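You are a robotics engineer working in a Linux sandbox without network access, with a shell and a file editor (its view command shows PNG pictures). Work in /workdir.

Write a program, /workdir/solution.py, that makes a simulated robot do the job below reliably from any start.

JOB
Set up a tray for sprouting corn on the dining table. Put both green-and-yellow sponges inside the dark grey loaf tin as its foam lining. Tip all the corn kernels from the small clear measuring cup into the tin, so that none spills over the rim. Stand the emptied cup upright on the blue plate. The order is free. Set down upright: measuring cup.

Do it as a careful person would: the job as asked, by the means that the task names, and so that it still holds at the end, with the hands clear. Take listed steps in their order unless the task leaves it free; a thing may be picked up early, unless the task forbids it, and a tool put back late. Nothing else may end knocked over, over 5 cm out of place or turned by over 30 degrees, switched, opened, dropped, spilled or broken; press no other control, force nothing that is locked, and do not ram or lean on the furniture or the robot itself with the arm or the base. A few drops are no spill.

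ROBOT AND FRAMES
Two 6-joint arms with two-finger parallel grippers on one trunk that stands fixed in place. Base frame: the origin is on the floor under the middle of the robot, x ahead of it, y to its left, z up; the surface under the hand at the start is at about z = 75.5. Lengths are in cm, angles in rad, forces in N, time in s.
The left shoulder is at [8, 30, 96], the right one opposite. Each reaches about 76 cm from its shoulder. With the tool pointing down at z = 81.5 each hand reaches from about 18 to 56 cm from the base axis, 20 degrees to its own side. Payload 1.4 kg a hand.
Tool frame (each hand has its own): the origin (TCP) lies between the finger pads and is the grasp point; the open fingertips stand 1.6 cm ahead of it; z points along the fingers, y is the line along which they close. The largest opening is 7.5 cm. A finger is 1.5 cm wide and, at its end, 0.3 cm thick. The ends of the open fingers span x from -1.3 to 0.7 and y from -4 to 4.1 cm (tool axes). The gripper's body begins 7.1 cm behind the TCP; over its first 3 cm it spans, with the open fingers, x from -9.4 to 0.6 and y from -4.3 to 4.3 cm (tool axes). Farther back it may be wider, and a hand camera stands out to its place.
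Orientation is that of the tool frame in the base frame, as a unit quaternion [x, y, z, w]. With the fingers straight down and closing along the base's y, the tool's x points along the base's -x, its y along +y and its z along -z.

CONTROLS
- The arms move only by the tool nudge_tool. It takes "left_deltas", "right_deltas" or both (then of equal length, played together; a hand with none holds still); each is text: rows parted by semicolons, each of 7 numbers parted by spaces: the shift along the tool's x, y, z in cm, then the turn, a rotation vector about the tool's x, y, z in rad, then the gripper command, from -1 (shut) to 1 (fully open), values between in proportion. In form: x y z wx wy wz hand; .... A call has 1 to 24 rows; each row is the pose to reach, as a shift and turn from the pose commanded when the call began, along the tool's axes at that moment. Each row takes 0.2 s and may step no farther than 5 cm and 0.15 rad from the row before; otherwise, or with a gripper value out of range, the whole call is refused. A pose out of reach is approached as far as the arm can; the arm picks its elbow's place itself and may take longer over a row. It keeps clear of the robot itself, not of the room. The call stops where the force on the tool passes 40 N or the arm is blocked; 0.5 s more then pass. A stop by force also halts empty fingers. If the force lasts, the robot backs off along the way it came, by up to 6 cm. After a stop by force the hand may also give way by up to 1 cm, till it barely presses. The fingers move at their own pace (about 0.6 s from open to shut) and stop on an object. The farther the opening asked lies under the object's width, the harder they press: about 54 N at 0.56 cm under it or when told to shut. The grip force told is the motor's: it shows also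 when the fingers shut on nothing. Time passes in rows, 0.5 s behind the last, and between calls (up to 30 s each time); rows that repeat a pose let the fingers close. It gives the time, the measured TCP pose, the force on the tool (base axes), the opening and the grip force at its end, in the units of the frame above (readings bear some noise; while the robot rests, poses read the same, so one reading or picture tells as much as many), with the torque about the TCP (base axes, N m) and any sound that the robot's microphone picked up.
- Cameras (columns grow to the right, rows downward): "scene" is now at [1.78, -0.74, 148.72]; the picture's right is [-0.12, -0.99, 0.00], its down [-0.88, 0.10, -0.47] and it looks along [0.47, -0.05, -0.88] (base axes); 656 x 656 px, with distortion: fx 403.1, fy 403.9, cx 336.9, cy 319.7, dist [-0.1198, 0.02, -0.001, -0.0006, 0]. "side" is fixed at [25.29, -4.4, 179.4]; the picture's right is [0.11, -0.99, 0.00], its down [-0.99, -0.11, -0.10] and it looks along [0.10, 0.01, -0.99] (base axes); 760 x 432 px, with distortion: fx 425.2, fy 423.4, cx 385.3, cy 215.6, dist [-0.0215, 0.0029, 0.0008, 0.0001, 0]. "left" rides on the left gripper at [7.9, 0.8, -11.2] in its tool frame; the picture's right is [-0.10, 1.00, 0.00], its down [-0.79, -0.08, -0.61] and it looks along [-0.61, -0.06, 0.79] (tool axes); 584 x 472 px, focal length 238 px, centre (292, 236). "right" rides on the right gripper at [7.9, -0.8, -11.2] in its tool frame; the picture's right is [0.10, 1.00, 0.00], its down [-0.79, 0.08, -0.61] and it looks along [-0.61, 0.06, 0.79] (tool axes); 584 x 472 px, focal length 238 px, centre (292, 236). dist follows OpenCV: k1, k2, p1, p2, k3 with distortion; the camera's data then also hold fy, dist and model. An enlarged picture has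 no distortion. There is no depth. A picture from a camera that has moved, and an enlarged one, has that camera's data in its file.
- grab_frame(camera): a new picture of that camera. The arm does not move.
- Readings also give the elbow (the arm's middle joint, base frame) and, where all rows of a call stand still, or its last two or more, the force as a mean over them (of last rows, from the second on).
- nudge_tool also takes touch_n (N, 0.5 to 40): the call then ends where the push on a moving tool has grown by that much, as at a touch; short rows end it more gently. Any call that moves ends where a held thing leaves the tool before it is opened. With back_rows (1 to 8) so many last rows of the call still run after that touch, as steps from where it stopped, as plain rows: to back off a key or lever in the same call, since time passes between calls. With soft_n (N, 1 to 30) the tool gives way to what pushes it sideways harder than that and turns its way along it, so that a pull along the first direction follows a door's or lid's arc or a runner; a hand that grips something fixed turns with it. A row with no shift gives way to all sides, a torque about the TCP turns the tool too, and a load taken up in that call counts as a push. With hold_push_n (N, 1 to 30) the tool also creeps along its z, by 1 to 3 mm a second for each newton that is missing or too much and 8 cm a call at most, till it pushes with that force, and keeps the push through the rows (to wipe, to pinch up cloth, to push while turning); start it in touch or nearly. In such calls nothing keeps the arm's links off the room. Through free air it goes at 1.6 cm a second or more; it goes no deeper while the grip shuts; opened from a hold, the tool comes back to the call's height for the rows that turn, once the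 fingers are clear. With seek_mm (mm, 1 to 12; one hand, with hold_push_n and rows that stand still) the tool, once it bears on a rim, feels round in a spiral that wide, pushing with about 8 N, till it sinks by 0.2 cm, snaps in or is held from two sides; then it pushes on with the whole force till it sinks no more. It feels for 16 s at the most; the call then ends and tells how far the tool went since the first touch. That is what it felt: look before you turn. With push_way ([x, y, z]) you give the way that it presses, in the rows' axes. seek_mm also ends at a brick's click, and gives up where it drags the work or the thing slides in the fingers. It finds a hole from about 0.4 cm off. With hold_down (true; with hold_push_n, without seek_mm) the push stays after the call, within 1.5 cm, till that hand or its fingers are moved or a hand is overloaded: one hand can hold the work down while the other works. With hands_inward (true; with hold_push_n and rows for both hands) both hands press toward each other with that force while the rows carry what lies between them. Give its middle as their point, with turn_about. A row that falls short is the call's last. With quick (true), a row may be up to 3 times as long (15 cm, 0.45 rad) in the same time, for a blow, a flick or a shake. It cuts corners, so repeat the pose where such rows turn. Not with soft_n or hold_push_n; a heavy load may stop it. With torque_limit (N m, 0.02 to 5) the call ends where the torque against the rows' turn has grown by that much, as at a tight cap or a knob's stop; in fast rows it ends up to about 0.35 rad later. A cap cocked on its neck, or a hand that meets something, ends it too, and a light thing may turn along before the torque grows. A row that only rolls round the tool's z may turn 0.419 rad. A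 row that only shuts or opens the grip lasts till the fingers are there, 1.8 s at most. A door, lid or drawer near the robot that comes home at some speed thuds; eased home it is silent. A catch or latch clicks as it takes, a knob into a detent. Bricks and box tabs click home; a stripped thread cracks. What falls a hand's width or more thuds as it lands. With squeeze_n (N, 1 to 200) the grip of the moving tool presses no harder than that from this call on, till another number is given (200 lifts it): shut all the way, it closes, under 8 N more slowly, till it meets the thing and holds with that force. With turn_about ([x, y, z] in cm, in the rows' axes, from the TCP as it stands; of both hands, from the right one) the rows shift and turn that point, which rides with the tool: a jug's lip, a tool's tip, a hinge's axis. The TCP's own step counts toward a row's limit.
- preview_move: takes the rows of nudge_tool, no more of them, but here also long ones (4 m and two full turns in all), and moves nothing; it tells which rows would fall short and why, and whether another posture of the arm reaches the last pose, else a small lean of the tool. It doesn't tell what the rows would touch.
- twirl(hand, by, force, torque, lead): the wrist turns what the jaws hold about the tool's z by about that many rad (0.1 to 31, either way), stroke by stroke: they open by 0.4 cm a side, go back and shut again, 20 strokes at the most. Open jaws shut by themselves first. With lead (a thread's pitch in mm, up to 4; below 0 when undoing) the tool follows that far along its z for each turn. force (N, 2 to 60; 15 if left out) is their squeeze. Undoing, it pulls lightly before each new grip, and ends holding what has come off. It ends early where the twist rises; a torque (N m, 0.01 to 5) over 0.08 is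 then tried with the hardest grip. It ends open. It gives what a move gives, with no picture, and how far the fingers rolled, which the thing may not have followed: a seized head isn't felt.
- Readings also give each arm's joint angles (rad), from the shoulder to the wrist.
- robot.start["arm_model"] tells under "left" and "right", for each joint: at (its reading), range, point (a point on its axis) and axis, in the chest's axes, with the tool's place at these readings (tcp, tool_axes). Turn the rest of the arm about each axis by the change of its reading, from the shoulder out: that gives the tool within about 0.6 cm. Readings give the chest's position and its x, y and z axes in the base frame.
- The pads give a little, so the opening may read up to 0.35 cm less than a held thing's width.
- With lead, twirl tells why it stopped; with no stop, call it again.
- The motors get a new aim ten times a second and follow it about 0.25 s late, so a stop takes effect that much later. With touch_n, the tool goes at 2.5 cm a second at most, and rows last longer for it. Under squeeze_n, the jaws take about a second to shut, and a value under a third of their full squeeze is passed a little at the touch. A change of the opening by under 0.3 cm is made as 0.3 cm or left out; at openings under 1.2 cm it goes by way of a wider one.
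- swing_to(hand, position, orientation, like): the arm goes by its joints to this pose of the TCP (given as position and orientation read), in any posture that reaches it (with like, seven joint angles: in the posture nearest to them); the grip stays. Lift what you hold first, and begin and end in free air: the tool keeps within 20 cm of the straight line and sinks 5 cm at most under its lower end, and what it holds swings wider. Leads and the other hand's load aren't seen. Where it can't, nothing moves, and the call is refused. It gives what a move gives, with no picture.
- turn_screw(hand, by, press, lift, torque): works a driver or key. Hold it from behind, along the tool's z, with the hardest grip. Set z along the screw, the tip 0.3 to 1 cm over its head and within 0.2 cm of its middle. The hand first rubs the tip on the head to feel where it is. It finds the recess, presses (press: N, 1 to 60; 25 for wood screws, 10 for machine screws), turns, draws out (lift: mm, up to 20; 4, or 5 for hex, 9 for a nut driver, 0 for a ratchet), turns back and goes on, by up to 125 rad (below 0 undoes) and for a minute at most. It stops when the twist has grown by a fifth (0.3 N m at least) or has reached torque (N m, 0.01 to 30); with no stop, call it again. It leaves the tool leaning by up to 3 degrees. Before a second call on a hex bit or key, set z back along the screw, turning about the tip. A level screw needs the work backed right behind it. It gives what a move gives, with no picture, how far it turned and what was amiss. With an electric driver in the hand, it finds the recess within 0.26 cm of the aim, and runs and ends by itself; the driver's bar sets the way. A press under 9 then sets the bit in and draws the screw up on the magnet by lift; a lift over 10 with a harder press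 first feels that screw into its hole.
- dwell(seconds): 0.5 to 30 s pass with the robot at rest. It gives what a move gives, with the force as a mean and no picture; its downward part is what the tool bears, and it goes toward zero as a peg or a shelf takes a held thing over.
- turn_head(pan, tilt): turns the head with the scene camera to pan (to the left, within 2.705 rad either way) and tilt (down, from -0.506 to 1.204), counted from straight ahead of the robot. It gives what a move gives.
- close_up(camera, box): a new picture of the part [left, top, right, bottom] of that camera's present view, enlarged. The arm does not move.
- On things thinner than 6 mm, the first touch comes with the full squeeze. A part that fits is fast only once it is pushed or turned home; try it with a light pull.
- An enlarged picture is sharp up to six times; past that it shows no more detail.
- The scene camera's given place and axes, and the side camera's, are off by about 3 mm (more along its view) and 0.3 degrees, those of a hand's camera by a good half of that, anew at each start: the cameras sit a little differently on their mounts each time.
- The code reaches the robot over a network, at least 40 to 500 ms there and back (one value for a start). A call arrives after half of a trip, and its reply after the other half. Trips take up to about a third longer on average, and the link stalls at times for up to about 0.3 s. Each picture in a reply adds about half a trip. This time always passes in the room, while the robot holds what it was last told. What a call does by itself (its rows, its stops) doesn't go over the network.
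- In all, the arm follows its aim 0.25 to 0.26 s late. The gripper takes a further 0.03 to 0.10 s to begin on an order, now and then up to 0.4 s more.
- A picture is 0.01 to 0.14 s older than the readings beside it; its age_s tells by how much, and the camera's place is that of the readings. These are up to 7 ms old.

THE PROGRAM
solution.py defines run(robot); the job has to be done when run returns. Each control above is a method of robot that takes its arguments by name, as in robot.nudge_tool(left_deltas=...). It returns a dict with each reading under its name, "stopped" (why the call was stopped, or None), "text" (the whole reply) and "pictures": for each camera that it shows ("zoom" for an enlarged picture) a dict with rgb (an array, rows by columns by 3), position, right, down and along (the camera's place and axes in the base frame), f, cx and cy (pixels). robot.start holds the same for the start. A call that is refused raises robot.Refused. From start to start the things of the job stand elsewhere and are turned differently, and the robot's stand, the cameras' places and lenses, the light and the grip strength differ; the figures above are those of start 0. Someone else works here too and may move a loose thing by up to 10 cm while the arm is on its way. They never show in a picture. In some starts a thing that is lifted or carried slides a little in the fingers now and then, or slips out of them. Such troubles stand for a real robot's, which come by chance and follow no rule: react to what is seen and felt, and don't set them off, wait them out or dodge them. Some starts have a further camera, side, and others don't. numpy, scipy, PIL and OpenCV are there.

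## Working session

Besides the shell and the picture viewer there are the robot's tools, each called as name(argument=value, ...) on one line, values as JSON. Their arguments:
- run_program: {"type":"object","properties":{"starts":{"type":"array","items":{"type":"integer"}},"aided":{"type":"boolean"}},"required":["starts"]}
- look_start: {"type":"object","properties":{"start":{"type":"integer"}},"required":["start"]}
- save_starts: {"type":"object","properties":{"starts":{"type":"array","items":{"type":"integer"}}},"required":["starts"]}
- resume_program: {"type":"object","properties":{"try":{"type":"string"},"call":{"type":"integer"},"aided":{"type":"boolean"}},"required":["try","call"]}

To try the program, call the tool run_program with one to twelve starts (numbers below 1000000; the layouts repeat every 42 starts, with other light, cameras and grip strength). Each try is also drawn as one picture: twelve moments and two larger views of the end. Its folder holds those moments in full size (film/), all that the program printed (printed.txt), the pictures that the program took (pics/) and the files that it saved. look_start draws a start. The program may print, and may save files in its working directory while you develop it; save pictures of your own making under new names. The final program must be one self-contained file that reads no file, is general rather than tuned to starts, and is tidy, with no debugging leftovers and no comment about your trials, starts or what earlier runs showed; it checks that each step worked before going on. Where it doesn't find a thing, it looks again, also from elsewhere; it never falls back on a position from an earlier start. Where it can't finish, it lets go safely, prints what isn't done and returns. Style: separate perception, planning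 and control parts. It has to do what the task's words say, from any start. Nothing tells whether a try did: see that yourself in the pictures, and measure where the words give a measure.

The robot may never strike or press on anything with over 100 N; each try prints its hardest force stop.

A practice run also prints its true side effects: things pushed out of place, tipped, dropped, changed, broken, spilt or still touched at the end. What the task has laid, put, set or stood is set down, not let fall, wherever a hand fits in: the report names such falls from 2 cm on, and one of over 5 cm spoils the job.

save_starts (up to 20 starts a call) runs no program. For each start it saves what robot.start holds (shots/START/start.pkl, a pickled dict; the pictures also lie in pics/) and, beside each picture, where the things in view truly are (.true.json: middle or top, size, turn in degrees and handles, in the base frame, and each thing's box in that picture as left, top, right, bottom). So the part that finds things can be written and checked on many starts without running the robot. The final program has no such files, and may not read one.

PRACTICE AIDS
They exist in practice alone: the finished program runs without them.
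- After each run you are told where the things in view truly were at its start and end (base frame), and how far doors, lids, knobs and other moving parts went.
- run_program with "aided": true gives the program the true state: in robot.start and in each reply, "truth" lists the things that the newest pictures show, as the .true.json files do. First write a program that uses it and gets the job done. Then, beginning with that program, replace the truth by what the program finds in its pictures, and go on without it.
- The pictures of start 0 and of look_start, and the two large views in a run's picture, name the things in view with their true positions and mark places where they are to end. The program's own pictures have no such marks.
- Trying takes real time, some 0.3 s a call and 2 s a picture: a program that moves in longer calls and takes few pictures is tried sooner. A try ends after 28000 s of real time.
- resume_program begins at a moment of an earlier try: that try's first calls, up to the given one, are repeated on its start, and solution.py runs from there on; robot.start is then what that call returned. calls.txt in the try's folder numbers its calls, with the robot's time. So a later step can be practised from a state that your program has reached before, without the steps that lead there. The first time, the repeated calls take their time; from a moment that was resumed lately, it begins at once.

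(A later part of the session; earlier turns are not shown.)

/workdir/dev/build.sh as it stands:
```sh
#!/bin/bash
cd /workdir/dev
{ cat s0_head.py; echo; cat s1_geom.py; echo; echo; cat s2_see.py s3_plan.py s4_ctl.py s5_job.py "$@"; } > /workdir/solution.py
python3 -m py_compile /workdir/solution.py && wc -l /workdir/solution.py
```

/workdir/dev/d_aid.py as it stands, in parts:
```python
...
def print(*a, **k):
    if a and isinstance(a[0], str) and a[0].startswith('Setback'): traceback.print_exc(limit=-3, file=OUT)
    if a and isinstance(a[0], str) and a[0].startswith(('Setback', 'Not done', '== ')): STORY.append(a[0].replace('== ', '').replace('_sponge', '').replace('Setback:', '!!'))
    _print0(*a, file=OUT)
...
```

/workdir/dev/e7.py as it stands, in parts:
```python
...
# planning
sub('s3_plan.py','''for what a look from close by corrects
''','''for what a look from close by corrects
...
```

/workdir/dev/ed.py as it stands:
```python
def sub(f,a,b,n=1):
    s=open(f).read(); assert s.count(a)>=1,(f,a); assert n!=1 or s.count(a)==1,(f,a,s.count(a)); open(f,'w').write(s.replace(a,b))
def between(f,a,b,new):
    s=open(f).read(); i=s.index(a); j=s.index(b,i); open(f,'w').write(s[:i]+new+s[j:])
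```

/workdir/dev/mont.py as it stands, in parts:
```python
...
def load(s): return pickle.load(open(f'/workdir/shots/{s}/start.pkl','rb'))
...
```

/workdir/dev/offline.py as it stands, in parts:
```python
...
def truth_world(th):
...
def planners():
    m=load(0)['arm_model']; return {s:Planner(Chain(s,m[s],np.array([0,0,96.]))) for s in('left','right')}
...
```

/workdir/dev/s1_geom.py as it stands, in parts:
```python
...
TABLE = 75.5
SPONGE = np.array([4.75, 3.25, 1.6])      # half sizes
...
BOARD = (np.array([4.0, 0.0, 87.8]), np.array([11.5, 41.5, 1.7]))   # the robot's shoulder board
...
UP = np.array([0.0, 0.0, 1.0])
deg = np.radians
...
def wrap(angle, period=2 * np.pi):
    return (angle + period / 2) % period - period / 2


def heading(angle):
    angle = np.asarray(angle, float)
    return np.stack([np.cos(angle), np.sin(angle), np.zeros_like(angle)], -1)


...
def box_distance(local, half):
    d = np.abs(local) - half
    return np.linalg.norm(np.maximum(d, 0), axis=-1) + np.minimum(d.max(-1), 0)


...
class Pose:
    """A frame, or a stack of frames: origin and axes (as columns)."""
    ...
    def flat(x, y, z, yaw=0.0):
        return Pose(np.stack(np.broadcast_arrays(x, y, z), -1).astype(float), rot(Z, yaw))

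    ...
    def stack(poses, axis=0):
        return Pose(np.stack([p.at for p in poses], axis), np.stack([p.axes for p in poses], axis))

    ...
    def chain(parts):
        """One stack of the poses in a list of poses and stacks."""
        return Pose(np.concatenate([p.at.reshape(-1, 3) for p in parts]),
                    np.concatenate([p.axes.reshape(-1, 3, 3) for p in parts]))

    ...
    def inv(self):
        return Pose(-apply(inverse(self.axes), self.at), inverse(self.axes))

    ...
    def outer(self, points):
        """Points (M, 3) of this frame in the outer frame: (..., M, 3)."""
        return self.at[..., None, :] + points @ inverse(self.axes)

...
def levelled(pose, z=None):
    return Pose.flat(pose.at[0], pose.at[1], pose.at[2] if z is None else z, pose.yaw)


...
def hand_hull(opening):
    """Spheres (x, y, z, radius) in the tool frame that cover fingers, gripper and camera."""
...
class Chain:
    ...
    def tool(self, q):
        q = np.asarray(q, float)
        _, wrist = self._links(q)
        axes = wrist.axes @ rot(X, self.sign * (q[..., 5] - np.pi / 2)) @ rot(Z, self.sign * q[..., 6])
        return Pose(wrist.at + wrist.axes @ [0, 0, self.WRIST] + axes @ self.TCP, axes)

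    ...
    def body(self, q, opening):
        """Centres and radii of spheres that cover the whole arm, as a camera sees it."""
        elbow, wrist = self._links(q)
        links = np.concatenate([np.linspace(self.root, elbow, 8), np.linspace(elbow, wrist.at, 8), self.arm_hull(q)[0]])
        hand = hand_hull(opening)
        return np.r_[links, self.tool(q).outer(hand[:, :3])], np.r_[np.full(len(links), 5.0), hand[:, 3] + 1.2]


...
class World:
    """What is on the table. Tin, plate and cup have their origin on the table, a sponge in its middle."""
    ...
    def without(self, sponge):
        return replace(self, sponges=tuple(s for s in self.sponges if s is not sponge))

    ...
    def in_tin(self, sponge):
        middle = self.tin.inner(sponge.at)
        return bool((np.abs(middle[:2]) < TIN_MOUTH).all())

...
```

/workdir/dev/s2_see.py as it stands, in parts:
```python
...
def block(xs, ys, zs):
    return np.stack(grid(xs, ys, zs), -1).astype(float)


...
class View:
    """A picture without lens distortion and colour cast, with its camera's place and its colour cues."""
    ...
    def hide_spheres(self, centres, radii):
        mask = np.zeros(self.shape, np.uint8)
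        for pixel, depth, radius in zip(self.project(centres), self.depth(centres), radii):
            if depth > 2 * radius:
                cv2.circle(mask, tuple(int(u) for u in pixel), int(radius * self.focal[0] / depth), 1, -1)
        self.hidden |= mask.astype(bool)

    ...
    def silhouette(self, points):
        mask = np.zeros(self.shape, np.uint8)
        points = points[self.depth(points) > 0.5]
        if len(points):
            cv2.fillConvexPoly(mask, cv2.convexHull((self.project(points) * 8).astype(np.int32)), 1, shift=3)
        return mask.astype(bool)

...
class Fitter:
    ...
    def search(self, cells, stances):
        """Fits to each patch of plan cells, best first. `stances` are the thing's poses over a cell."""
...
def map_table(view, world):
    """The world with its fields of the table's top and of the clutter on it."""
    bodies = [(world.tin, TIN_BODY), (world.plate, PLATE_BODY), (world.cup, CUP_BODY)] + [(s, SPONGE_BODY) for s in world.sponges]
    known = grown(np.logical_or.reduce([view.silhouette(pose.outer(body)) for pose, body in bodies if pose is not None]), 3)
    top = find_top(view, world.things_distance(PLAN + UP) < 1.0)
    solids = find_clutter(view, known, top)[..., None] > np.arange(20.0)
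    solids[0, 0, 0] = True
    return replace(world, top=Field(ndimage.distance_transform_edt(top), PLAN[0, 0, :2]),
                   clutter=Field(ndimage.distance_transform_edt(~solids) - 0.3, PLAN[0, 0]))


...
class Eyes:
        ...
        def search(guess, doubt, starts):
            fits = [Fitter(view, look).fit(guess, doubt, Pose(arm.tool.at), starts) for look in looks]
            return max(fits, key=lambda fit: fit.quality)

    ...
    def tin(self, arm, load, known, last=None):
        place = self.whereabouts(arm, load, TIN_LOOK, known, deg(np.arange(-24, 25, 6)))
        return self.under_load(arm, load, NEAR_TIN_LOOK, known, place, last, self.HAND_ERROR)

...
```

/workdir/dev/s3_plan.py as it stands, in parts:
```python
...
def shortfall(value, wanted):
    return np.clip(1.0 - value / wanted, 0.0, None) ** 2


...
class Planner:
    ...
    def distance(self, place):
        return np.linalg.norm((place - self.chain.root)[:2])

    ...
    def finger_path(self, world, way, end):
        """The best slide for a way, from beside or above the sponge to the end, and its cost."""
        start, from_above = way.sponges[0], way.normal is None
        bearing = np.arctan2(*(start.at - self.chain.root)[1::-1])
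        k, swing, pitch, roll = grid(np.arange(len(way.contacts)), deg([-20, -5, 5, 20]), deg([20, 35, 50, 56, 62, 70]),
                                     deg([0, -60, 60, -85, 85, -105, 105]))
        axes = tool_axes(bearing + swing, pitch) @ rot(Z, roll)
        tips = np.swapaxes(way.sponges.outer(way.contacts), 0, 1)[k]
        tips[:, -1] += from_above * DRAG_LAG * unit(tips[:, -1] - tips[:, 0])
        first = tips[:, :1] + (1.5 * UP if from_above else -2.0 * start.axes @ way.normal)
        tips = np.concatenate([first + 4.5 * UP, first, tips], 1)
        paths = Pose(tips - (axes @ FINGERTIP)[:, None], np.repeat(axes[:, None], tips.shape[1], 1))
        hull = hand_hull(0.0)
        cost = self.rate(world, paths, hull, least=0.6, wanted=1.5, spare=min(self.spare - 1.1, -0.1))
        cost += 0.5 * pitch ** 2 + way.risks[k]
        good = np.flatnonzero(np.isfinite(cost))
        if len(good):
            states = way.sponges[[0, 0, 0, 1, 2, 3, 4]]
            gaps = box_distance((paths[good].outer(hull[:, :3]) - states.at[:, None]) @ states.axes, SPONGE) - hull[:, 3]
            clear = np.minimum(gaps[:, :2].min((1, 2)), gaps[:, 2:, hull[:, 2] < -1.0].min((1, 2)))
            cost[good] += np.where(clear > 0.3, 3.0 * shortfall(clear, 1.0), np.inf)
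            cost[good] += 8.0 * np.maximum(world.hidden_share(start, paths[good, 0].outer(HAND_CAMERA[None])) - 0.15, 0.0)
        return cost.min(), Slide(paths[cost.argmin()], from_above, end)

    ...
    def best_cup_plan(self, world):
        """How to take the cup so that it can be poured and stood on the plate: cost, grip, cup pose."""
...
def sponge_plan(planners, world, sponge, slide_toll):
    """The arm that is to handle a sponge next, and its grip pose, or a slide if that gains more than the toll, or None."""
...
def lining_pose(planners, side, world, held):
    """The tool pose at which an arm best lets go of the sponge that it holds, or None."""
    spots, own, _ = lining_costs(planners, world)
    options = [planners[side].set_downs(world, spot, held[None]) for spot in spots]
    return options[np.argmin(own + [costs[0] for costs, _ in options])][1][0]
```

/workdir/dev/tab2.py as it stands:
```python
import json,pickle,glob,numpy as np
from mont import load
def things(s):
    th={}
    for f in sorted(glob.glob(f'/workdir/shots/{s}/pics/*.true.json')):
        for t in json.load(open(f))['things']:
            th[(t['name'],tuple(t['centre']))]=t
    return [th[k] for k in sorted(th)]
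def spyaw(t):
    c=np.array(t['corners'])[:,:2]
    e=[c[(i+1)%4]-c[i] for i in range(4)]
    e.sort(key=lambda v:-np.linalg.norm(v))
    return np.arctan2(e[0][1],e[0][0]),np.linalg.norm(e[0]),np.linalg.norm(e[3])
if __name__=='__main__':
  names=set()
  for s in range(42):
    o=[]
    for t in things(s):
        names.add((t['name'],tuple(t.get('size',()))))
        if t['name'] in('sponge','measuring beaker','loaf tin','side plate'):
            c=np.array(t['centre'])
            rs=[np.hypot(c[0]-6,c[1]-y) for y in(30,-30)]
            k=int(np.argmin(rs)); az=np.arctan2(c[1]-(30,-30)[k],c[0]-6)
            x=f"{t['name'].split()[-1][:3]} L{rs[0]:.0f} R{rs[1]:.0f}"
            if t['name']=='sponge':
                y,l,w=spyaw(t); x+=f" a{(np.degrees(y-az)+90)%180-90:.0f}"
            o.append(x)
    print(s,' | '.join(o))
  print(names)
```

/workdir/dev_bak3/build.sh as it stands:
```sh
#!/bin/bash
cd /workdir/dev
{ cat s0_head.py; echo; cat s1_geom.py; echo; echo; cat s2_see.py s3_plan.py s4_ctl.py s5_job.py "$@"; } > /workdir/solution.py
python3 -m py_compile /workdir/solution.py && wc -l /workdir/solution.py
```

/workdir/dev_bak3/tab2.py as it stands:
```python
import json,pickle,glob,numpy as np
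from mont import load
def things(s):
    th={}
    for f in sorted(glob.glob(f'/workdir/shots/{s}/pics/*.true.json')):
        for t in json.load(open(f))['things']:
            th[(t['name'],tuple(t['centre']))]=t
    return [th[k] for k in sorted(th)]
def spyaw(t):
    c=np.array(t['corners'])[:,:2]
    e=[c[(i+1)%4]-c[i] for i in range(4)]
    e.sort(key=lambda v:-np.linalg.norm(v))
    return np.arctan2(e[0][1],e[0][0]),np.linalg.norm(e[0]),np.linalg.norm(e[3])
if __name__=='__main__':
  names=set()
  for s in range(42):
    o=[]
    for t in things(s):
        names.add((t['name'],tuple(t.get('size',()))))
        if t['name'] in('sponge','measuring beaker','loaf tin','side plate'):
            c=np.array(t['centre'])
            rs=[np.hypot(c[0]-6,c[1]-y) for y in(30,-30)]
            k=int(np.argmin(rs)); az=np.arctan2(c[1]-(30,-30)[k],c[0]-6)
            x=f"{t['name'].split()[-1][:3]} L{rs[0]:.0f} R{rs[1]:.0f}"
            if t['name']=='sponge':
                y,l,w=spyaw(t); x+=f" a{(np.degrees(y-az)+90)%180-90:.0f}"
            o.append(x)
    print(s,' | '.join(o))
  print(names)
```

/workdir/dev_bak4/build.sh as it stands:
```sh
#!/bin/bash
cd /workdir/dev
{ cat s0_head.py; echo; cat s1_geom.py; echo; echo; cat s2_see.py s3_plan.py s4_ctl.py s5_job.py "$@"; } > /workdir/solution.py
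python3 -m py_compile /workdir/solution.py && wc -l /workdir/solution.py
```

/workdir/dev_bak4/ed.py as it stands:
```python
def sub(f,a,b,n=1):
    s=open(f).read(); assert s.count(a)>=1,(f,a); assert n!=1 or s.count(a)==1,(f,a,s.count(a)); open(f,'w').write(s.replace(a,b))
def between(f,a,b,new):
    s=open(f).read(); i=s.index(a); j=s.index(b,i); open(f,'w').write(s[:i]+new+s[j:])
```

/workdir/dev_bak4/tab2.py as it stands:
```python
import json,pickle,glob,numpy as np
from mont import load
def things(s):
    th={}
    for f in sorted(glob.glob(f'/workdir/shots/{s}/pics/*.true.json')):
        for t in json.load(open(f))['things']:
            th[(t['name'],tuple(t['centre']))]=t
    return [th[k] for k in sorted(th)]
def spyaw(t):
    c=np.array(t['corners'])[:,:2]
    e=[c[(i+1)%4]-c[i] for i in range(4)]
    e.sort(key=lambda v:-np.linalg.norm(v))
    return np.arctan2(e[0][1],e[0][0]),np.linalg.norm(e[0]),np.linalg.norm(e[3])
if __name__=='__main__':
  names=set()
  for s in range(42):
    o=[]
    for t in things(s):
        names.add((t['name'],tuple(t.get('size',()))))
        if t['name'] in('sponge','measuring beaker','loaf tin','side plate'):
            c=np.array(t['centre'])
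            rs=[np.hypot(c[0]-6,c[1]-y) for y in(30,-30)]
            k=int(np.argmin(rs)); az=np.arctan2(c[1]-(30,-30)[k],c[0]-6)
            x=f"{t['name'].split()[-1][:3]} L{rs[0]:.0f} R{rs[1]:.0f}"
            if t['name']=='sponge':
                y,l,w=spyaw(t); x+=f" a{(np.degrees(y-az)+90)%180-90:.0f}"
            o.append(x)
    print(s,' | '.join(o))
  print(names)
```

View /tmp/a.png

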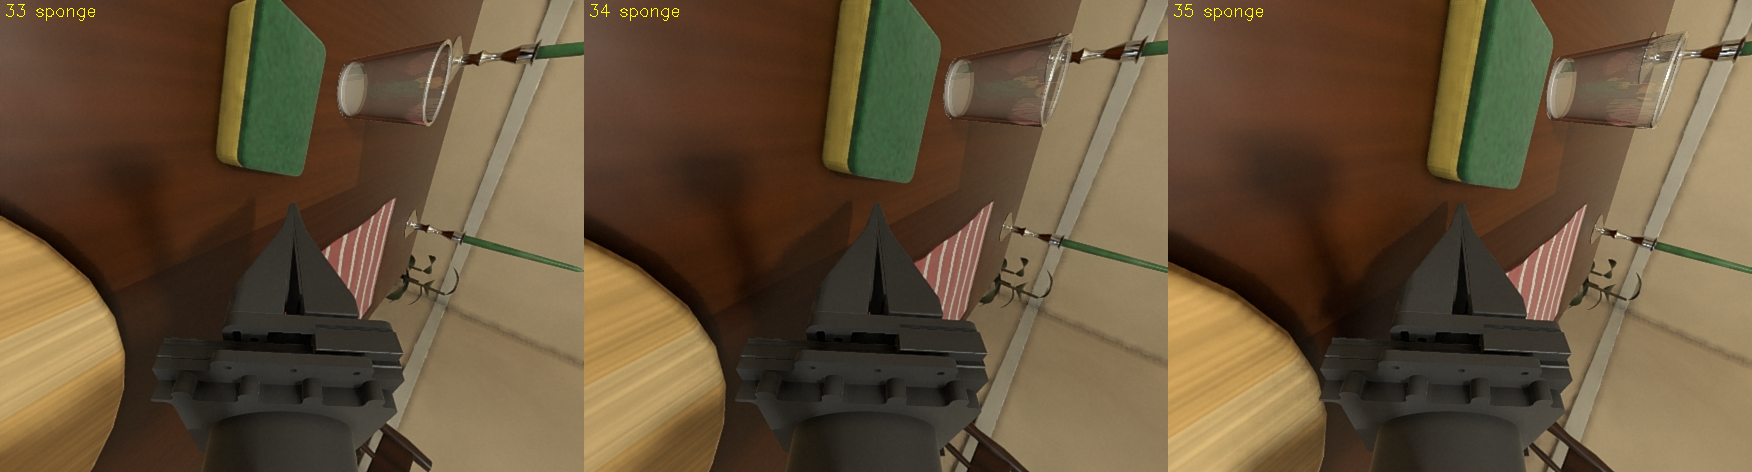

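```bash
cd /workdir/dev; cp -r /workdir/dev /workdir/dev_bak5; cat t16.py; sed -n '/^class Eyes/,$p' s2_see.py
```

```text
from offline import *
PL=planners()
for s in (map(int,sys.argv[1:]) if len(sys.argv)>1 else range(42)):
    w=truth_world(things(s)); o=[]
    for n in range(8):
        loose=sorted([p for p in w.sponges if not w.in_tin(p)],key=lambda s:min(p.distance(s.at) for p in PL.values()))
        if not loose: break
        t0=time.time()
        for sp in loose:
            side,plan=sponge_plan(PL,w,sp,0.3+0.5*sum('carry' not in x for x in o))
            if plan is not None: break
        if plan is None: o.append('STUCK'); break
        if isinstance(plan,Slide):
            w.sponges=(plan.end,)+w.without(sp).sponges
            o.append(f"{side[0]} {'drag' if plan.from_above else 'push'} {(plan.end.at-sp.at)[:2].round()} {np.degrees(wrap(plan.end.yaw-sp.yaw)):.0f} hid{w.hidden_share(sp,plan.tools[:1].outer(HAND_CAMERA[None]))[0]:.2f} ({time.time()-t0:.1f}s)")
        else:
            held=plan.inv()@sp; w=w.without(sp); tool=lining_pose(PL,side,w,held)
            if tool is None: o.append('NO LAY'); break
            end=tool@held; loc=w.tin.inv()@end
            hc=(lambda r:(r[1][:,None]+r[2][side]).min(0))(lining_costs(PL,w)); o.append(f"{side[0]} carry {PL[side].best_grip(w,sp,hc)[0]:.1f}/{hc.min():.1f} tilt{np.degrees(np.arccos(-plan.axes[2,2])):.0f} u{loc.at[0]:.0f} yaw{np.degrees(wrap(loc.yaw,np.pi)):.0f} z{loc.at[2]:.1f} ({time.time()-t0:.1f}s)")
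            w.sponges=w.sponges+(levelled(end,TABLE+2.3),)
    print(s,' | '.join(o),flush=True)
class Eyes:
    """Takes the pictures: surveys with the head camera, and looks from close by with the hand cameras."""
    HAND_ERROR = np.array([1.4, 1.4, 0.8, 0.05, 0.05, 0.1])
    ROUND = np.array([1, 1, 1, 1, 1, 0])
    FAR_OFF = np.array([1.3, 1.3, 2.0, 3.0, 3.0, 1.0])    # how much larger the error is in some postures
    PINCHED = np.array([0.0, 0.0, 0.45])      # how much farther along the fingers a pinched sponge seems to be
    SPONGE_SLIP = np.array([0.7, 0.0, 0.5, 0.0, 0.1, 0.0])
    CUP_SLIP = np.array([0.6, 0.15, 0.6, 0.03, 0.1, 0.03])

    def __init__(self, robot, arms):
        self.robot, self.arms = robot, arms
        self.head = robot.start["head pan, tilt"]
        greys = {"scene": block(np.arange(4, 14), np.arange(-18, 19, 2), [BOARD[0][2] + BOARD[1][2]])}
        greys.update({arm.side: arm.tool.outer(block([0.5], np.arange(-2, 2.1, 0.25), np.arange(-8.4, -6.7, 0.2))) for arm in arms})
        self.gains = {camera: View(self.grab(camera)).gains_for(points) for camera, points in greys.items()}

    def grab(self, camera):
        return self.robot.grab_frame(camera=camera)["pictures"][camera]

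    def head_view(self, picture=None):
        view = View(picture or self.grab("scene"), self.gains["scene"])
        view.hidden |= view.silhouette(block(*np.stack([BOARD[0] - BOARD[1], BOARD[0] + BOARD[1]], -1)))
        for arm in self.arms:
            view.hide_spheres(*arm.chain.body(arm.q, arm.opening))
        return view

    def close_view(self, view, point, size=210):
        corner = np.clip(view.project(point) - size / 2, 0, np.array(view.shape[::-1]) - size).astype(int)
        reply = self.robot.close_up(camera="scene", box=[*corner.tolist(), *(corner + size).tolist()])
        return self.head_view(reply["pictures"]["zoom"])

    def hand_view(self, arm):
        view = View(self.grab(arm.side), self.gains[arm.side])
        view.hide_gripper(arm.tool, arm.opening)
        return view

    # ---- from afar ----

    def add_missing(self, world, view):
        """The world with the things that it lacks and a head view shows."""
        tin, plate, cup, corn = world.tin or find_tin(view), world.plate or find_plate(view), world.cup, world.corn
        for candidate in cup_candidates(view, tin, plate)[:3] if cup is None else ():
            close = self.close_view(view, candidate.at + CUP_HEIGHT / 2 * UP)
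            fit = Fitter(close, NEAR_CUP_LOOK).fit(candidate, [0.3, 0.3, 0, 0, 0, 0])
            if fit.quality > (0.5 if plate and World(plate=plate).on_plate(fit.pose) else 0.76):
                cup, corn = fit.pose, corn_area(close, fit.pose) > 0.1
                break
        world = replace(world, tin=tin, plate=plate, cup=cup, corn=corn)
        for cells in sorted(patches(foam_cells(view, SPONGE[2]), 25), key=np.sum, reverse=True)[:3]:
            if len(world.sponges) < 2:
                world = with_sponges(world, self.close_view(view, PLAN[cells].mean(0) + 2.0 * UP, 150), grown(cells, 2))
        return world

    def survey(self, lining):
        """All things on the table. Where some are not found, the head looks from other angles too.

        `lining` are the poses in the tin's frame of sponges that lie under the corn.
        """
        view = self.head_view()
        tin = find_tin(view)
        world = self.add_missing(World(tin, sponges=tuple(tin @ sponge for sponge in lining if tin)), view)
        pan, tilt = self.head
        if world.missing():
            for turn, nod in ((0.4, -0.3), (-0.4, -0.3)):
                if world.missing():
                    self.robot.turn_head(pan=pan + turn, tilt=tilt + nod)
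                    world = self.add_missing(world, self.head_view())
            self.robot.turn_head(pan=pan, tilt=tilt)
        return map_table(view, world) if world.tin is not None else world

    def sponges_round(self, arm, world):
        """The world with the sponges in a hand camera's sight, placed by their position relative to the tin."""
        view = self.hand_view(arm)
        fit = Fitter(view, TIN_LOOK).fit(world.tin, self.HAND_ERROR, Pose(arm.tool.at))
        if fit.support < 0.5:
            return world
        view.frame = world.tin @ fit.pose.inv() @ view.frame
        return with_sponges(world, view, world.top(PLAN) > 0)

    # ---- from close by ----

    def sight(self, arm, looks, known, last, spread, load=None):
        """A sighting of a thing near where it is known or was last seen to be, past the points of a load; or None."""
        view = self.hand_view(arm)
        view.hide_load(arm.tool, load)

        def search(guess, doubt, starts):
            fits = [Fitter(view, look).fit(guess, doubt, Pose(arm.tool.at), starts) for look in looks]
            return max(fits, key=lambda fit: fit.quality)

        fit = search(known, spread, 5) if last is None else search(last.seen_from(arm.tool), 0.45 * spread, 5)
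        if fit.support < 0.75:
            wide = search(search(known, self.FAR_OFF * spread, 12).pose, spread, 5)
            fit = wide if wide.quality > fit.quality + 0.1 else fit
        return Sighting(known, fit.pose, arm.tool) if fit.support > 0.55 and fit.quality > 0.3 else None

    def sponge(self, arm, known, last=None):
        facing = [1, 1, np.sign(known.inner(arm.tool.outer(HAND_CAMERA[None])[0])[2])]
        looks = [[(model * facing, cue) for model, cue in look] for look in SPONGE_LOOKS]
        return self.sight(arm, looks, known, last, self.HAND_ERROR)

    def cup(self, arm, known, last=None):
        return self.sight(arm, [NEAR_CUP_LOOK], known, last, self.HAND_ERROR * self.ROUND)

    def whereabouts(self, arm, load, look, known, turns):
        """Where the head camera shows a large thing that may have been moved and turned, or None if the arm hides it."""
        view = self.head_view()
        view.hide_load(arm.tool, load)
        fitter, nearby = Fitter(view, look), np.linalg.norm(PLAN - known.at, axis=-1) < 12.0
        fits = [fitter.fit(known, [0.4, 0.4, 0, 0, 0, 0.03])] + fitter.search(nearby, turned(known.yaw + turns))
        fit = best_fit([fit for fit in fits if fit.support > 0.75], 0.4)
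        return fit and fit.pose

    def under_load(self, arm, load, look, known, place, last, spread):
        """A sighting of a thing that the head camera shows at `place`: by the hand camera, unless it has been moved."""
        afar = place and Sighting(known, place, arm.tool, leeway=1.5)
        if afar and afar.moved:
            return afar
        near = self.sight(arm, [look], known, last, spread, load)
        return near if near and not (afar and near.moved) else last or afar

    def tin(self, arm, load, known, last=None):
        place = self.whereabouts(arm, load, TIN_LOOK, known, deg(np.arange(-24, 25, 6)))
        return self.under_load(arm, load, NEAR_TIN_LOOK, known, place, last, self.HAND_ERROR)

    def plate(self, arm, load, known, last=None):
        place = self.whereabouts(arm, load, PLATE_LOOK, known, np.zeros(1))
        place = place and Pose(place.at, known.axes)
        return self.under_load(arm, load, PLATE_LOOK, known, place, last, self.HAND_ERROR * self.ROUND)

    def held_sponge(self, arm, held):
        """The pose in the hand of a held sponge, or None. Only the strip between the fingers keeps its shape."""
        view, guess = self.hand_view(arm), arm.tool @ held.moved(self.PINCHED)
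        aside = ~view.silhouette(guess.outer(block([-7, 8], [-1.3, 1.3], [-4, 3])))
        fit = best_fit([Fitter(view, look, aside).fit(guess, self.SPONGE_SLIP, arm.tool, 3) for look in SPONGE_LOOKS], 0.2)
        return fit and (arm.tool.inv() @ fit.pose).moved(-self.PINCHED)

    def sponge_in_hand(self, arm, held):
        view = self.hand_view(arm)
        return view.cues["foam"][view.silhouette((arm.tool @ held).outer(SPONGE_BODY)) & ~view.hidden].mean() > 0.7

    def held_cup(self, arm, held):
        """The pose in the hand of the held cup: the given one, unless another fits the picture clearly better."""
        fitter = Fitter(self.hand_view(arm), HELD_CUP_LOOK)
        kept, slid = (fitter.fit(arm.tool @ held, share * self.CUP_SLIP, arm.tool, 8) for share in (0.25, 1.0))
        return arm.tool.inv() @ slid.pose if slid.support > max(kept.support + 0.25, 0.76) else held
```

```bash
cd /workdir/dev; (python3 t16.py $(seq 0 2 41) > /tmp/a0.txt &  python3 t16.py $(seq 1 2 41) > /tmp/a1.txt; wait)
python3 - <<'E'
from ed import *
sub('s3_plan.py','''            states = way.sponges[[0, 0, 0, 1, 2, 3, 4]]
            gaps = box_distance((paths[good].outer(hull[:, :3]) - states.at[:, None]) @ states.axes, SPONGE) - hull[:, 3]
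''','''            states, hand = way.sponges[[0, 0, 0, 1, 2, 3, 4]], paths[good].outer(hull[:, :3])
            cost[good] += 4.0 * shortfall((world.clutter(hand) - hull[:, 3]).min((1, 2)), 3.0)    # the hand sags on its way
            gaps = box_distance((hand - states.at[:, None]) @ states.axes, SPONGE) - hull[:, 3]
''')
E
(python3 t16.py $(seq 0 2 41) > /tmp/b0.txt &  python3 t16.py $(seq 1 2 41) > /tmp/b1.txt; wait)
cat /tmp/a0.txt /tmp/a1.txt | sed 's/ ([0-9.]*s)//g' | sort -n > /tmp/a.txt; cat /tmp/b0.txt /tmp/b1.txt | sed 's/ ([0-9.]*s)//g' | sort -n > /tmp/b.txt; diff /tmp/a.txt /tmp/b.txt; grep "^25 " /tmp/b.txt
```

```text
Still running in the background as job /tmp/bash_jobs.1000/2a18b7bfa634 (pid 11800).
```

```bash
cat /tmp/bash_jobs.1000/2a18b7bfa634/stdout | cut -c1-260; cat /tmp/bash_jobs.1000/2a18b7bfa634/stderr | tail; grep -c "STUCK\|NO LAY" /tmp/a.txt /tmp/b.txt
```

```text
25 r drag [-9. -4.] 0 hid0.00 | r carry 3.0/3.0 tilt20 u5 yaw90 z2.5 | r push [1. 3.] -35 hid0.00 | r drag [-9. -4.] 0 hid0.00 | r carry 3.5/1.8 tilt40 u-4 yaw0 z3.3
/tmp/a.txt:0
/tmp/b.txt:0
```

```bash
cd /workdir/dev; cat > t61.py <<'E'
from offline import *
PL=planners()
L=pickle.load(open('/workdir/runs/042_start235/log.pkl','rb'))
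e=L[29]; pic=dict(e['pic']); pic['rgb']=cv2.imdecode(np.frombuffer(pic['jpg'],np.uint8),1)
view=View(pic,e['gains']['scene'])
view.hidden |= view.silhouette(block(*np.stack([BOARD[0] - BOARD[1], BOARD[0] + BOARD[1]], -1)))
for s,a in e['arms'].items(): view.hide_spheres(*PL[s].chain.body(a['q'],a['opening']))
w=World(Pose.flat(57.03,-23.84,75.5,0),Pose.flat(30.66,-11.79,75.5),Pose.flat(38.79,-33.64,75.5),(Pose.flat(75.92,-36.45,77.1,deg(74)),Pose.flat(51.94,-24.07,77.66,deg(90))))
w=map_table(view,w); tw=truth_world(things(25))
for r in (12,13,14,15,16): print(r,[round(float(w.clutter(np.array([50,-47,77.])+r*heading(a))),1) for a in np.arange(8)*np.pi/4])
side,plan=sponge_plan(PL,w,w.sponges[0],0.3)
print(side,plan.from_above,plan.tools.at,plan.tools.axes[0],plan.end.at,np.degrees(plan.end.yaw))
h=hand_hull(0.0)
for ww in (w,tw): print((ww.clutter(plan.tools.outer(h[:,:3]))-h[:,3]).min(1))
E
python3 t61.py
```

```text
12 [-0.3, -0.3, -0.3, -0.3, -0.3, -0.3, -0.3, -0.3]
13 [0.7, -0.3, -0.3, -0.3, 0.7, 0.7, 0.7, 0.7]
14 [1.7, 1.1, 0.7, 1.1, 1.7, 1.9, 1.7, 1.9]
15 [2.7, 2.5, 1.7, 2.5, 2.7, 3.3, 2.7, 3.3]
16 [3.7, 2.5, 2.7, 2.5, 3.7, 3.3, 3.7, 3.3]
right False [[ 71.75 -42.74  82.47]
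 [ 71.75 -42.74  77.97]
 [ 72.3  -40.82  77.97]
 [ 71.19 -38.34  77.97]
 [ 70.81 -35.64  77.97]
 [ 71.2  -32.95  77.97]
 [ 72.32 -30.47  77.97]] [[-0.08  0.67  0.74]
 [ 0.98 -0.09  0.19]
 [ 0.2   0.74 -0.64]] [ 78.4  -30.75  77.1 ] 9.000000000000004
[4.07 1.44 2.19 0.74 0.74 0.74 3.09]
[ 3.75  0.56  1.07 -0.33 -0.23  0.48  3.08]
```

```bash
cd /workdir/dev; cat > t62.py <<'E'
from offline import *
import glob,re
PL=planners()
def perceived(e):
    pic=dict(e['pic']); pic['rgb']=cv2.imdecode(np.frombuffer(pic['jpg'],np.uint8),1)
    view=View(pic,e['gains']['scene'])
    view.hidden |= view.silhouette(block(*np.stack([BOARD[0] - BOARD[1], BOARD[0] + BOARD[1]], -1)))
    for s,a in e['arms'].items(): view.hide_spheres(*PL[s].chain.body(a['q'],a['opening']))
    tw=truth_world(things(n%42))
    return map_table(view,tw),tw
if __name__=='__main__':
  rng=np.random.default_rng(0)
  for f in sorted(glob.glob('/workdir/runs/042_*/log.pkl')+glob.glob('/workdir/runs/035_*/log.pkl')):
    n=int(re.search(r'start(\d+)',f).group(1)); L=pickle.load(open(f,'rb'))
    e=next(e for e in L if e['tag']=='survey' and e['cam']=='scene')
    w,tw=perceived(e)
    tt=[t for t in things(n%42) if t['name']=='serving turntable'][0]['centre']
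    a=rng.uniform(0,2*np.pi,4000); 
    side=np.array([tt[0],tt[1],0])+heading(a)*rng.uniform(13.7,15.2,4000)[:,None]+rng.uniform(76,78,4000)[:,None]*UP
    top=np.array([tt[0],tt[1],0])+heading(a)*rng.uniform(8,12,4000)[:,None]+rng.uniform(78.8,80.3,4000)[:,None]*UP
    def true(P): return box_distance(np.stack([np.hypot(P[:,0]-tt[0],P[:,1]-tt[1]),P[:,2]-78.3+20],-1),[13.2,20])
    print(n,n%42,tt,'side',np.quantile(w.clutter(side)-true(side),[.1,.5,.9]),'top',np.quantile(w.clutter(top)-true(top),[.3,.5,.9]))
E
python3 t62.py; python3 -c "
from tab2 import things
print([t for t in things(25) if t['name']=='serving turntable'])"
```

```text
73 31 [67.0, 30.0, 77.7] side [-0.27  0.49  1.08] top [0.1  0.36 0.9 ]
74 32 [72.0, 30.0, 77.7] side [-0.62  0.36  1.61] top [0.1  0.35 0.91]
75 33 [65.1, -22.6, 77.7] side [-0.44  0.42  1.17] top [0.1  0.36 0.9 ]
76 34 [50.0, -47.0, 77.7] side [-0.62  0.18  1.09] top [0.12 0.4  0.91]
77 35 [67.0, 30.0, 77.7] side [-0.43  0.22  0.98] top [0.09 0.34 0.9 ]
78 36 [50.0, -47.0, 77.7] side [0.14 0.69 1.12] top [0.11 0.37 0.91]
79 37 [67.0, 30.0, 77.7] side [-0.35  0.17  0.85] top [0.1  0.37 0.91]
80 38 [68.6, -26.2, 77.7] side [-0.35  0.22  0.78] top [0.09 0.35 0.91]
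81 39 [72.0, 30.0, 77.7] side [-0.81  0.1   1.  ] top [0.08 0.34 0.9 ]
83 41 [67.0, 30.0, 77.7] side [-0.68  0.3   1.02] top [0.12 0.4  0.91]
85 1 [68.6, -26.2, 77.7] side [-0.36  0.27  0.89] top [0.09 0.35 0.91]
88 4 [67.0, 30.0, 77.7] side [-0.28  0.63  1.1 ] top [0.09 0.36 0.91]
212 2 [72.0, 30.0, 77.7] side [-0.81  0.17  1.06] top [0.11 0.38 0.91]
215 5 [50.0, -47.0, 77.7] side [-0.41  0.39  1.11] top [0.09 0.36 0.91]
227 17 [68.6, -26.2, 77.7] side [-0.29  0.53  1.3 ] top [0.1  0.37 0.91]
228 18 [68.6, -26.2, 77.7] side [-0.66  0.22  0.99] top [0.11 0.36 0.91]
234 24 [50.0, -47.0, 77.7] side [-0.25  0.2   0.8 ] top [0.1  0.38 0.9 ]
235 25 [50.0, -47.0, 77.7] side [-0.06  0.56  1.08] top [0.1  0.35 0.91]
236 26 [65.1, -22.6, 77.7] side [-0.64  0.53  1.33] top [0.14 0.42 0.92]
244 34 [50.0, -47.0, 77.7] side [-0.18  0.46  1.1 ] top [0.11 0.36 0.9 ]
246 36 [50.0, -47.0, 77.7] side [-0.2   0.44  1.08] top [0.1  0.34 0.9 ]
250 40 [72.1, -29.7, 77.7] side [-0.69  0.1   0.75] top [0.09 0.34 0.91]
255 3 [72.1, -29.7, 77.7] side [-0.4   0.36  0.95] top [0.1  0.34 0.91]
270 18 [68.6, -26.2, 77.7] side [-0.29  0.39  0.92] top [0.11 0.37 0.91]
[{'name': 'serving turntable', 'centre': [50.0, -47.0, 77.7], 'moves': 'turns', 'axis': [0.0, 0.0, 1.0], 'pivot': [50.0, -47.0, 77.1], 'now': -0.0, 'shut_open': [0.0, 360.0], 'box': [534, 122, 634, 227]}]
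```

```bash
cd /workdir/dev; python3 - <<'E'
from ed import *
sub('s2_see.py','ndimage.distance_transform_edt(~solids) - 0.3','ndimage.distance_transform_edt(~solids) - 0.7')
E
python3 t61.py | tail -13
cat > t63.py <<'E'
from offline import *
import glob,re,t62
PL=planners()
logs={}
for f in sorted(glob.glob('/workdir/runs/0[34]*/log.pkl')): logs[int(re.search(r'start(\d+)',f).group(1))%42]=f
for s in map(int,sys.argv[1:]):
    if s not in logs: print(s,'no log'); continue
    L=pickle.load(open(logs[s],'rb')); t62.n=s
    w,tw=t62.perceived(next(e for e in L if e['tag']=='survey' and e['cam']=='scene')); o=[]; h=hand_hull(0.0)
    def cg(tools,hull): return float((tw.clutter(tools.outer(hull[:,:3]))-hull[:,3]).min())
    for n in range(8):
        loose=sorted([p for p in w.sponges if not w.in_tin(p)],key=lambda s:min(p.distance(s.at) for p in PL.values()))
        if not loose: break
        for sp in loose:
            side,plan=sponge_plan(PL,w,sp,0.3+0.5*sum('carry' not in x for x in o))
            if plan is not None: break
        if plan is None: o.append('STUCK'); break
        if isinstance(plan,Slide):
            w.sponges=(plan.end,)+w.without(sp).sponges
            o.append(f"{side[0]} {'drag' if plan.from_above else 'push'} {(plan.end.at-sp.at)[:2].round()} {np.degrees(wrap(plan.end.yaw-sp.yaw)):.0f} c{cg(plan.tools,h):.1f}")
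        else:
            held=plan.inv()@sp; w=w.without(sp); tool=lining_pose(PL,side,w,held)
            if tool is None: o.append('NO LAY'); break
            end=tool@held; loc=w.tin.inv()@end
            o.append(f"{side[0]} carry c{cg(plan,hand_hull(7.5)):.1f} z{loc.at[2]:.1f}")
            w.sponges=w.sponges+(levelled(end,TABLE+2.3),)
    for side in sorted(PL,key=lambda k:PL[k].distance(w.cup.at)):
        c,g,cup=PL[side].best_cup_plan(w)
        if g is not None: o.append(f"{side[0]} cup {c:.1f} c{cg(cup@g,hand_hull(7.5)):.1f}"); break
    else: o.append('NO CUP')
    print(s,' | '.join(o),flush=True)
E
(python3 t63.py $(seq 0 2 41) > /tmp/c0.txt &  python3 t63.py $(seq 1 2 41) > /tmp/c1.txt; wait); cat /tmp/c0.txt /tmp/c1.txt | sort -n
```

```text
15 [2.3, 2.1, 1.3, 2.1, 2.3, 2.9, 2.3, 2.9]
16 [3.3, 2.1, 2.3, 2.1, 3.3, 2.9, 3.3, 2.9]
right False [[ 72.13 -42.28  82.74]
 [ 72.13 -42.28  78.24]
 [ 72.68 -40.35  78.24]
 [ 71.99 -39.06  78.24]
 [ 71.5  -37.67  78.24]
 [ 71.24 -36.23  78.24]
 [ 71.19 -34.76  78.24]] [[ 0.38  0.73  0.56]
 [ 0.91 -0.4  -0.1 ]
 [ 0.15  0.55 -0.82]] [ 76.43 -33.01  77.1 ] 39.00000000000001
[5.31 1.11 1.27 1.11 1.11 1.11 1.22]
[4.97 1.01 1.01 1.01 1.01 0.95 1.09]
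0 no log
1 r carry c16.8 z2.5 | l drag [-9.  3.] 0 c7.9 | l carry c13.0 z3.1 | r cup 3.5 c3.4
2 l carry c19.2 z2.5 | l carry c4.1 z2.5 | l cup 4.0 c5.0
3 r carry c19.4 z2.5 | l drag [-9.  4.] 0 c12.4 | l drag [-4.  2.] 0 c20.5 | l carry c20.1 z3.8 | r cup 4.8 c3.2
4 l carry c16.6 z2.5 | l carry c2.0 z2.5 | l cup 2.9 c3.9
5 r drag [-10.  -3.] 0 c18.4 | r carry c14.1 z2.5 | r drag [-6. -8.] 0 c1.1 | r drag [-2. -3.] 0 c3.3 | r carry c1.0 z3.3 | r cup 5.0 c4.6
6 no log
7 no log
8 r carry c19.2 z2.5 | l drag [-6.  3.] 0 c10.0 | l carry c14.0 z2.5 | r cup 4.1 c1.1
9 no log
10 no log
11 no log
12 no log
13 no log
14 no log
15 l carry c20.0 z2.5 | l carry c11.0 z2.5 | r cup 4.6 c1.1
16 l carry c16.9 z3.1 | l carry c1.7 z2.5 | l cup 3.4 c5.7
17 r carry c16.5 z2.5 | l push [-2. -3.] 35 c12.4 | l drag [-8.  5.] 0 c11.0 | l carry c17.3 z2.5 | r cup 3.0 c1.1
18 l carry c22.7 z3.1 | l drag [-9.  4.] 0 c6.6 | l drag [-10.   2.] 0 c15.5 | l carry c20.4 z4.2 | r cup 6.3 c1.2
19 l carry c17.5 z2.5 | l drag [-7.  0.] 0 c6.0 | l carry c6.9 z2.5 | l cup 2.8 c3.6
20 l drag [ 2. 10.] 0 c24.7 | l carry c18.7 z2.5 | l drag [ 1. -4.] 0 c3.6 | l carry c2.5 z2.5 | l cup 2.7 c3.6
21 r carry c21.3 z2.5 | l drag [-7.  7.] 0 c10.9 | l carry c14.5 z3.1 | r cup 4.1 c1.1
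22 l carry c16.9 z2.5 | l drag [-10.   1.] 0 c5.1 | l carry c5.7 z2.5 | l cup 2.9 c3.1
23 l carry c22.1 z2.5 | l drag [-10.   2.] 0 c9.0 | l carry c14.2 z2.5 | r cup 3.5 c2.5
24 r carry c17.1 z2.8 | r drag [-9. -4.] 0 c1.9 | r drag [ 1. -7.] 0 c3.9 | r drag [-4.  6.] 0 c2.5 | r push [ 4. -4.] 20 c1.1 | r carry c1.1 z3.1 | r cup 4.1 c4.6
25 r drag [-9. -4.] 0 c18.4 | r carry c13.3 z2.5 | r push [1. 3.] -35 c1.0 | r drag [-9. -4.] 0 c2.1 | r carry c1.0 z3.3 | r cup 4.1 c3.1
26 l carry c22.0 z2.5 | l drag [-9.  4.] 0 c7.2 | l carry c13.8 z3.2 | r cup 6.3 c2.1
27 l carry c19.4 z2.5 | l drag [-9.  4.] 0 c9.2 | l carry c13.5 z2.5 | r cup 3.7 c1.2
28 r carry c18.7 z2.5 | l drag [-5.  9.] 0 c11.2 | l carry c12.8 z3.1 | r cup 3.5 c4.6
29 l carry c20.8 z2.5 | l carry c5.2 z2.5 | l cup 4.0 c4.6
30 l carry c21.9 z2.5 | l carry c3.8 z2.5 | l cup 4.0 c7.6
31 l carry c15.2 z3.1 | l drag [-10.  -2.] 0 c4.8 | l carry c5.4 z2.5 | l cup 2.4 c4.6
32 l carry c17.9 z2.5 | l carry c5.0 z2.5 | l cup 2.7 c4.3
33 l carry c19.1 z2.5 | l drag [-6.  8.] 0 c8.2 | l drag [-7.  1.] 0 c11.4 | l carry c12.6 z2.5 | r cup 3.5 c2.8
34 r carry c17.7 z2.5 | r drag [-10.  -2.] 0 c2.0 | r push [ 3. -0.] -35 c2.3 | r drag [-4.  2.] 0 c2.5 | r carry c1.0 z3.3 | r cup 4.5 c4.2
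35 l carry c18.3 z2.5 | l drag [-3. -3.] 0 c4.5 | l carry c3.4 z2.5 | l cup 2.4 c3.5
36 r carry c16.7 z2.5 | r drag [-1. -4.] 0 c3.6 | r carry c1.0 z3.3 | r cup 4.4 c4.6
37 l carry c20.8 z2.5 | l carry c1.8 z2.5 | l cup 2.9 c4.4
38 l carry c24.9 z2.5 | l drag [-7.  7.] 0 c12.7 | l carry c16.0 z2.5 | r cup 3.5 c3.3
39 l carry c18.7 z2.5 | l drag [-7. -1.] 0 c5.5 | l carry c2.5 z2.5 | l cup 4.3 c4.5
40 r carry c22.5 z2.5 | l drag [-8.  6.] 0 c11.6 | l drag [-8.  6.] 0 c16.3 | l carry c20.9 z3.1 | r cup 3.9 c5.6
41 l carry c17.1 z2.5 | l drag [-10.   2.] 0 c5.7 | l carry c3.5 z2.5 | l cup 3.5 c5.0
```

```bash
cd /workdir/dev; grep "^24 \|^34 \|^5 " /tmp/a.txt; ./build.sh d_aid.py
```

```text
5 r drag [-10.  -3.] 0 hid0.00 | r carry 3.0/3.0 tilt20 u5 yaw90 z2.5 | r drag [-6. -8.] 0 hid0.00 | r drag [-2. -3.] 0 hid0.00 | r carry 2.8/1.8 tilt40 u-4 yaw0 z3.3
24 r carry 4.3/3.0 tilt25 u-4 yaw-90 z2.8 | r drag [-9. -4.] 0 hid0.00 | r drag [-1. -7.] 0 hid0.08 | r carry 5.6/0.8 tilt51 u6 yaw-90 z3.1
34 r carry 3.4/3.0 tilt25 u5 yaw-90 z2.5 | r drag [-10.  -2.] 0 hid0.00 | r push [ 3. -0.] -35 hid0.08 | r drag [-4.  2.] 0 hid0.00 | r carry 3.3/1.8 tilt40 u-4 yaw0 z3.3
2026 /workdir/solution.py
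```

run_program(starts=[277], aided=true)

```text
start 277: the program ran to its end; ended at 259 s after 181 calls; force stops 0; side effects: none; picture: runs/043_start277/film.png
truly, at the start (base frame, cm): sponge middle [58.3, -6.2, 77.1]; loaf tin middle [57.0, -24.0, 79.0], turned -180.0 degrees; sponge middle [76.1, -36.6, 77.1]; measuring beaker middle [39.0, -33.8, 79.3], turned -32.0 degrees; side plate middle [31.0, -12.0, 76.6], turned -180.0 degrees; salt shaker middle [39.3, -44.5, 81.5], turned 180.0 degrees; pepper shaker middle [39.3, -49.7, 81.5], turned 180.0 degrees; serving turntable middle [50.0, -47.0, 77.7], turned to -0.0 degrees (shut 0.0, open 360.0)
truly, at the end (base frame, cm): sponge middle [51.9, -24.0, 78.1]; loaf tin middle [57.0, -24.0, 79.0], turned -180.0 degrees; sponge middle [60.8, -24.0, 77.5]; measuring beaker middle [30.9, -11.8, 79.8], turned -22.0 degrees; side plate middle [31.0, -12.0, 76.6], turned -180.0 degrees
truly, parts that move: serving turntable turns from 0 (shut) to 360 (open) degrees: -0 at the start, -0 to -0 on the way, -0 at the end
slide take lay release slide slide take lay release take_cup pour stand_cup
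```

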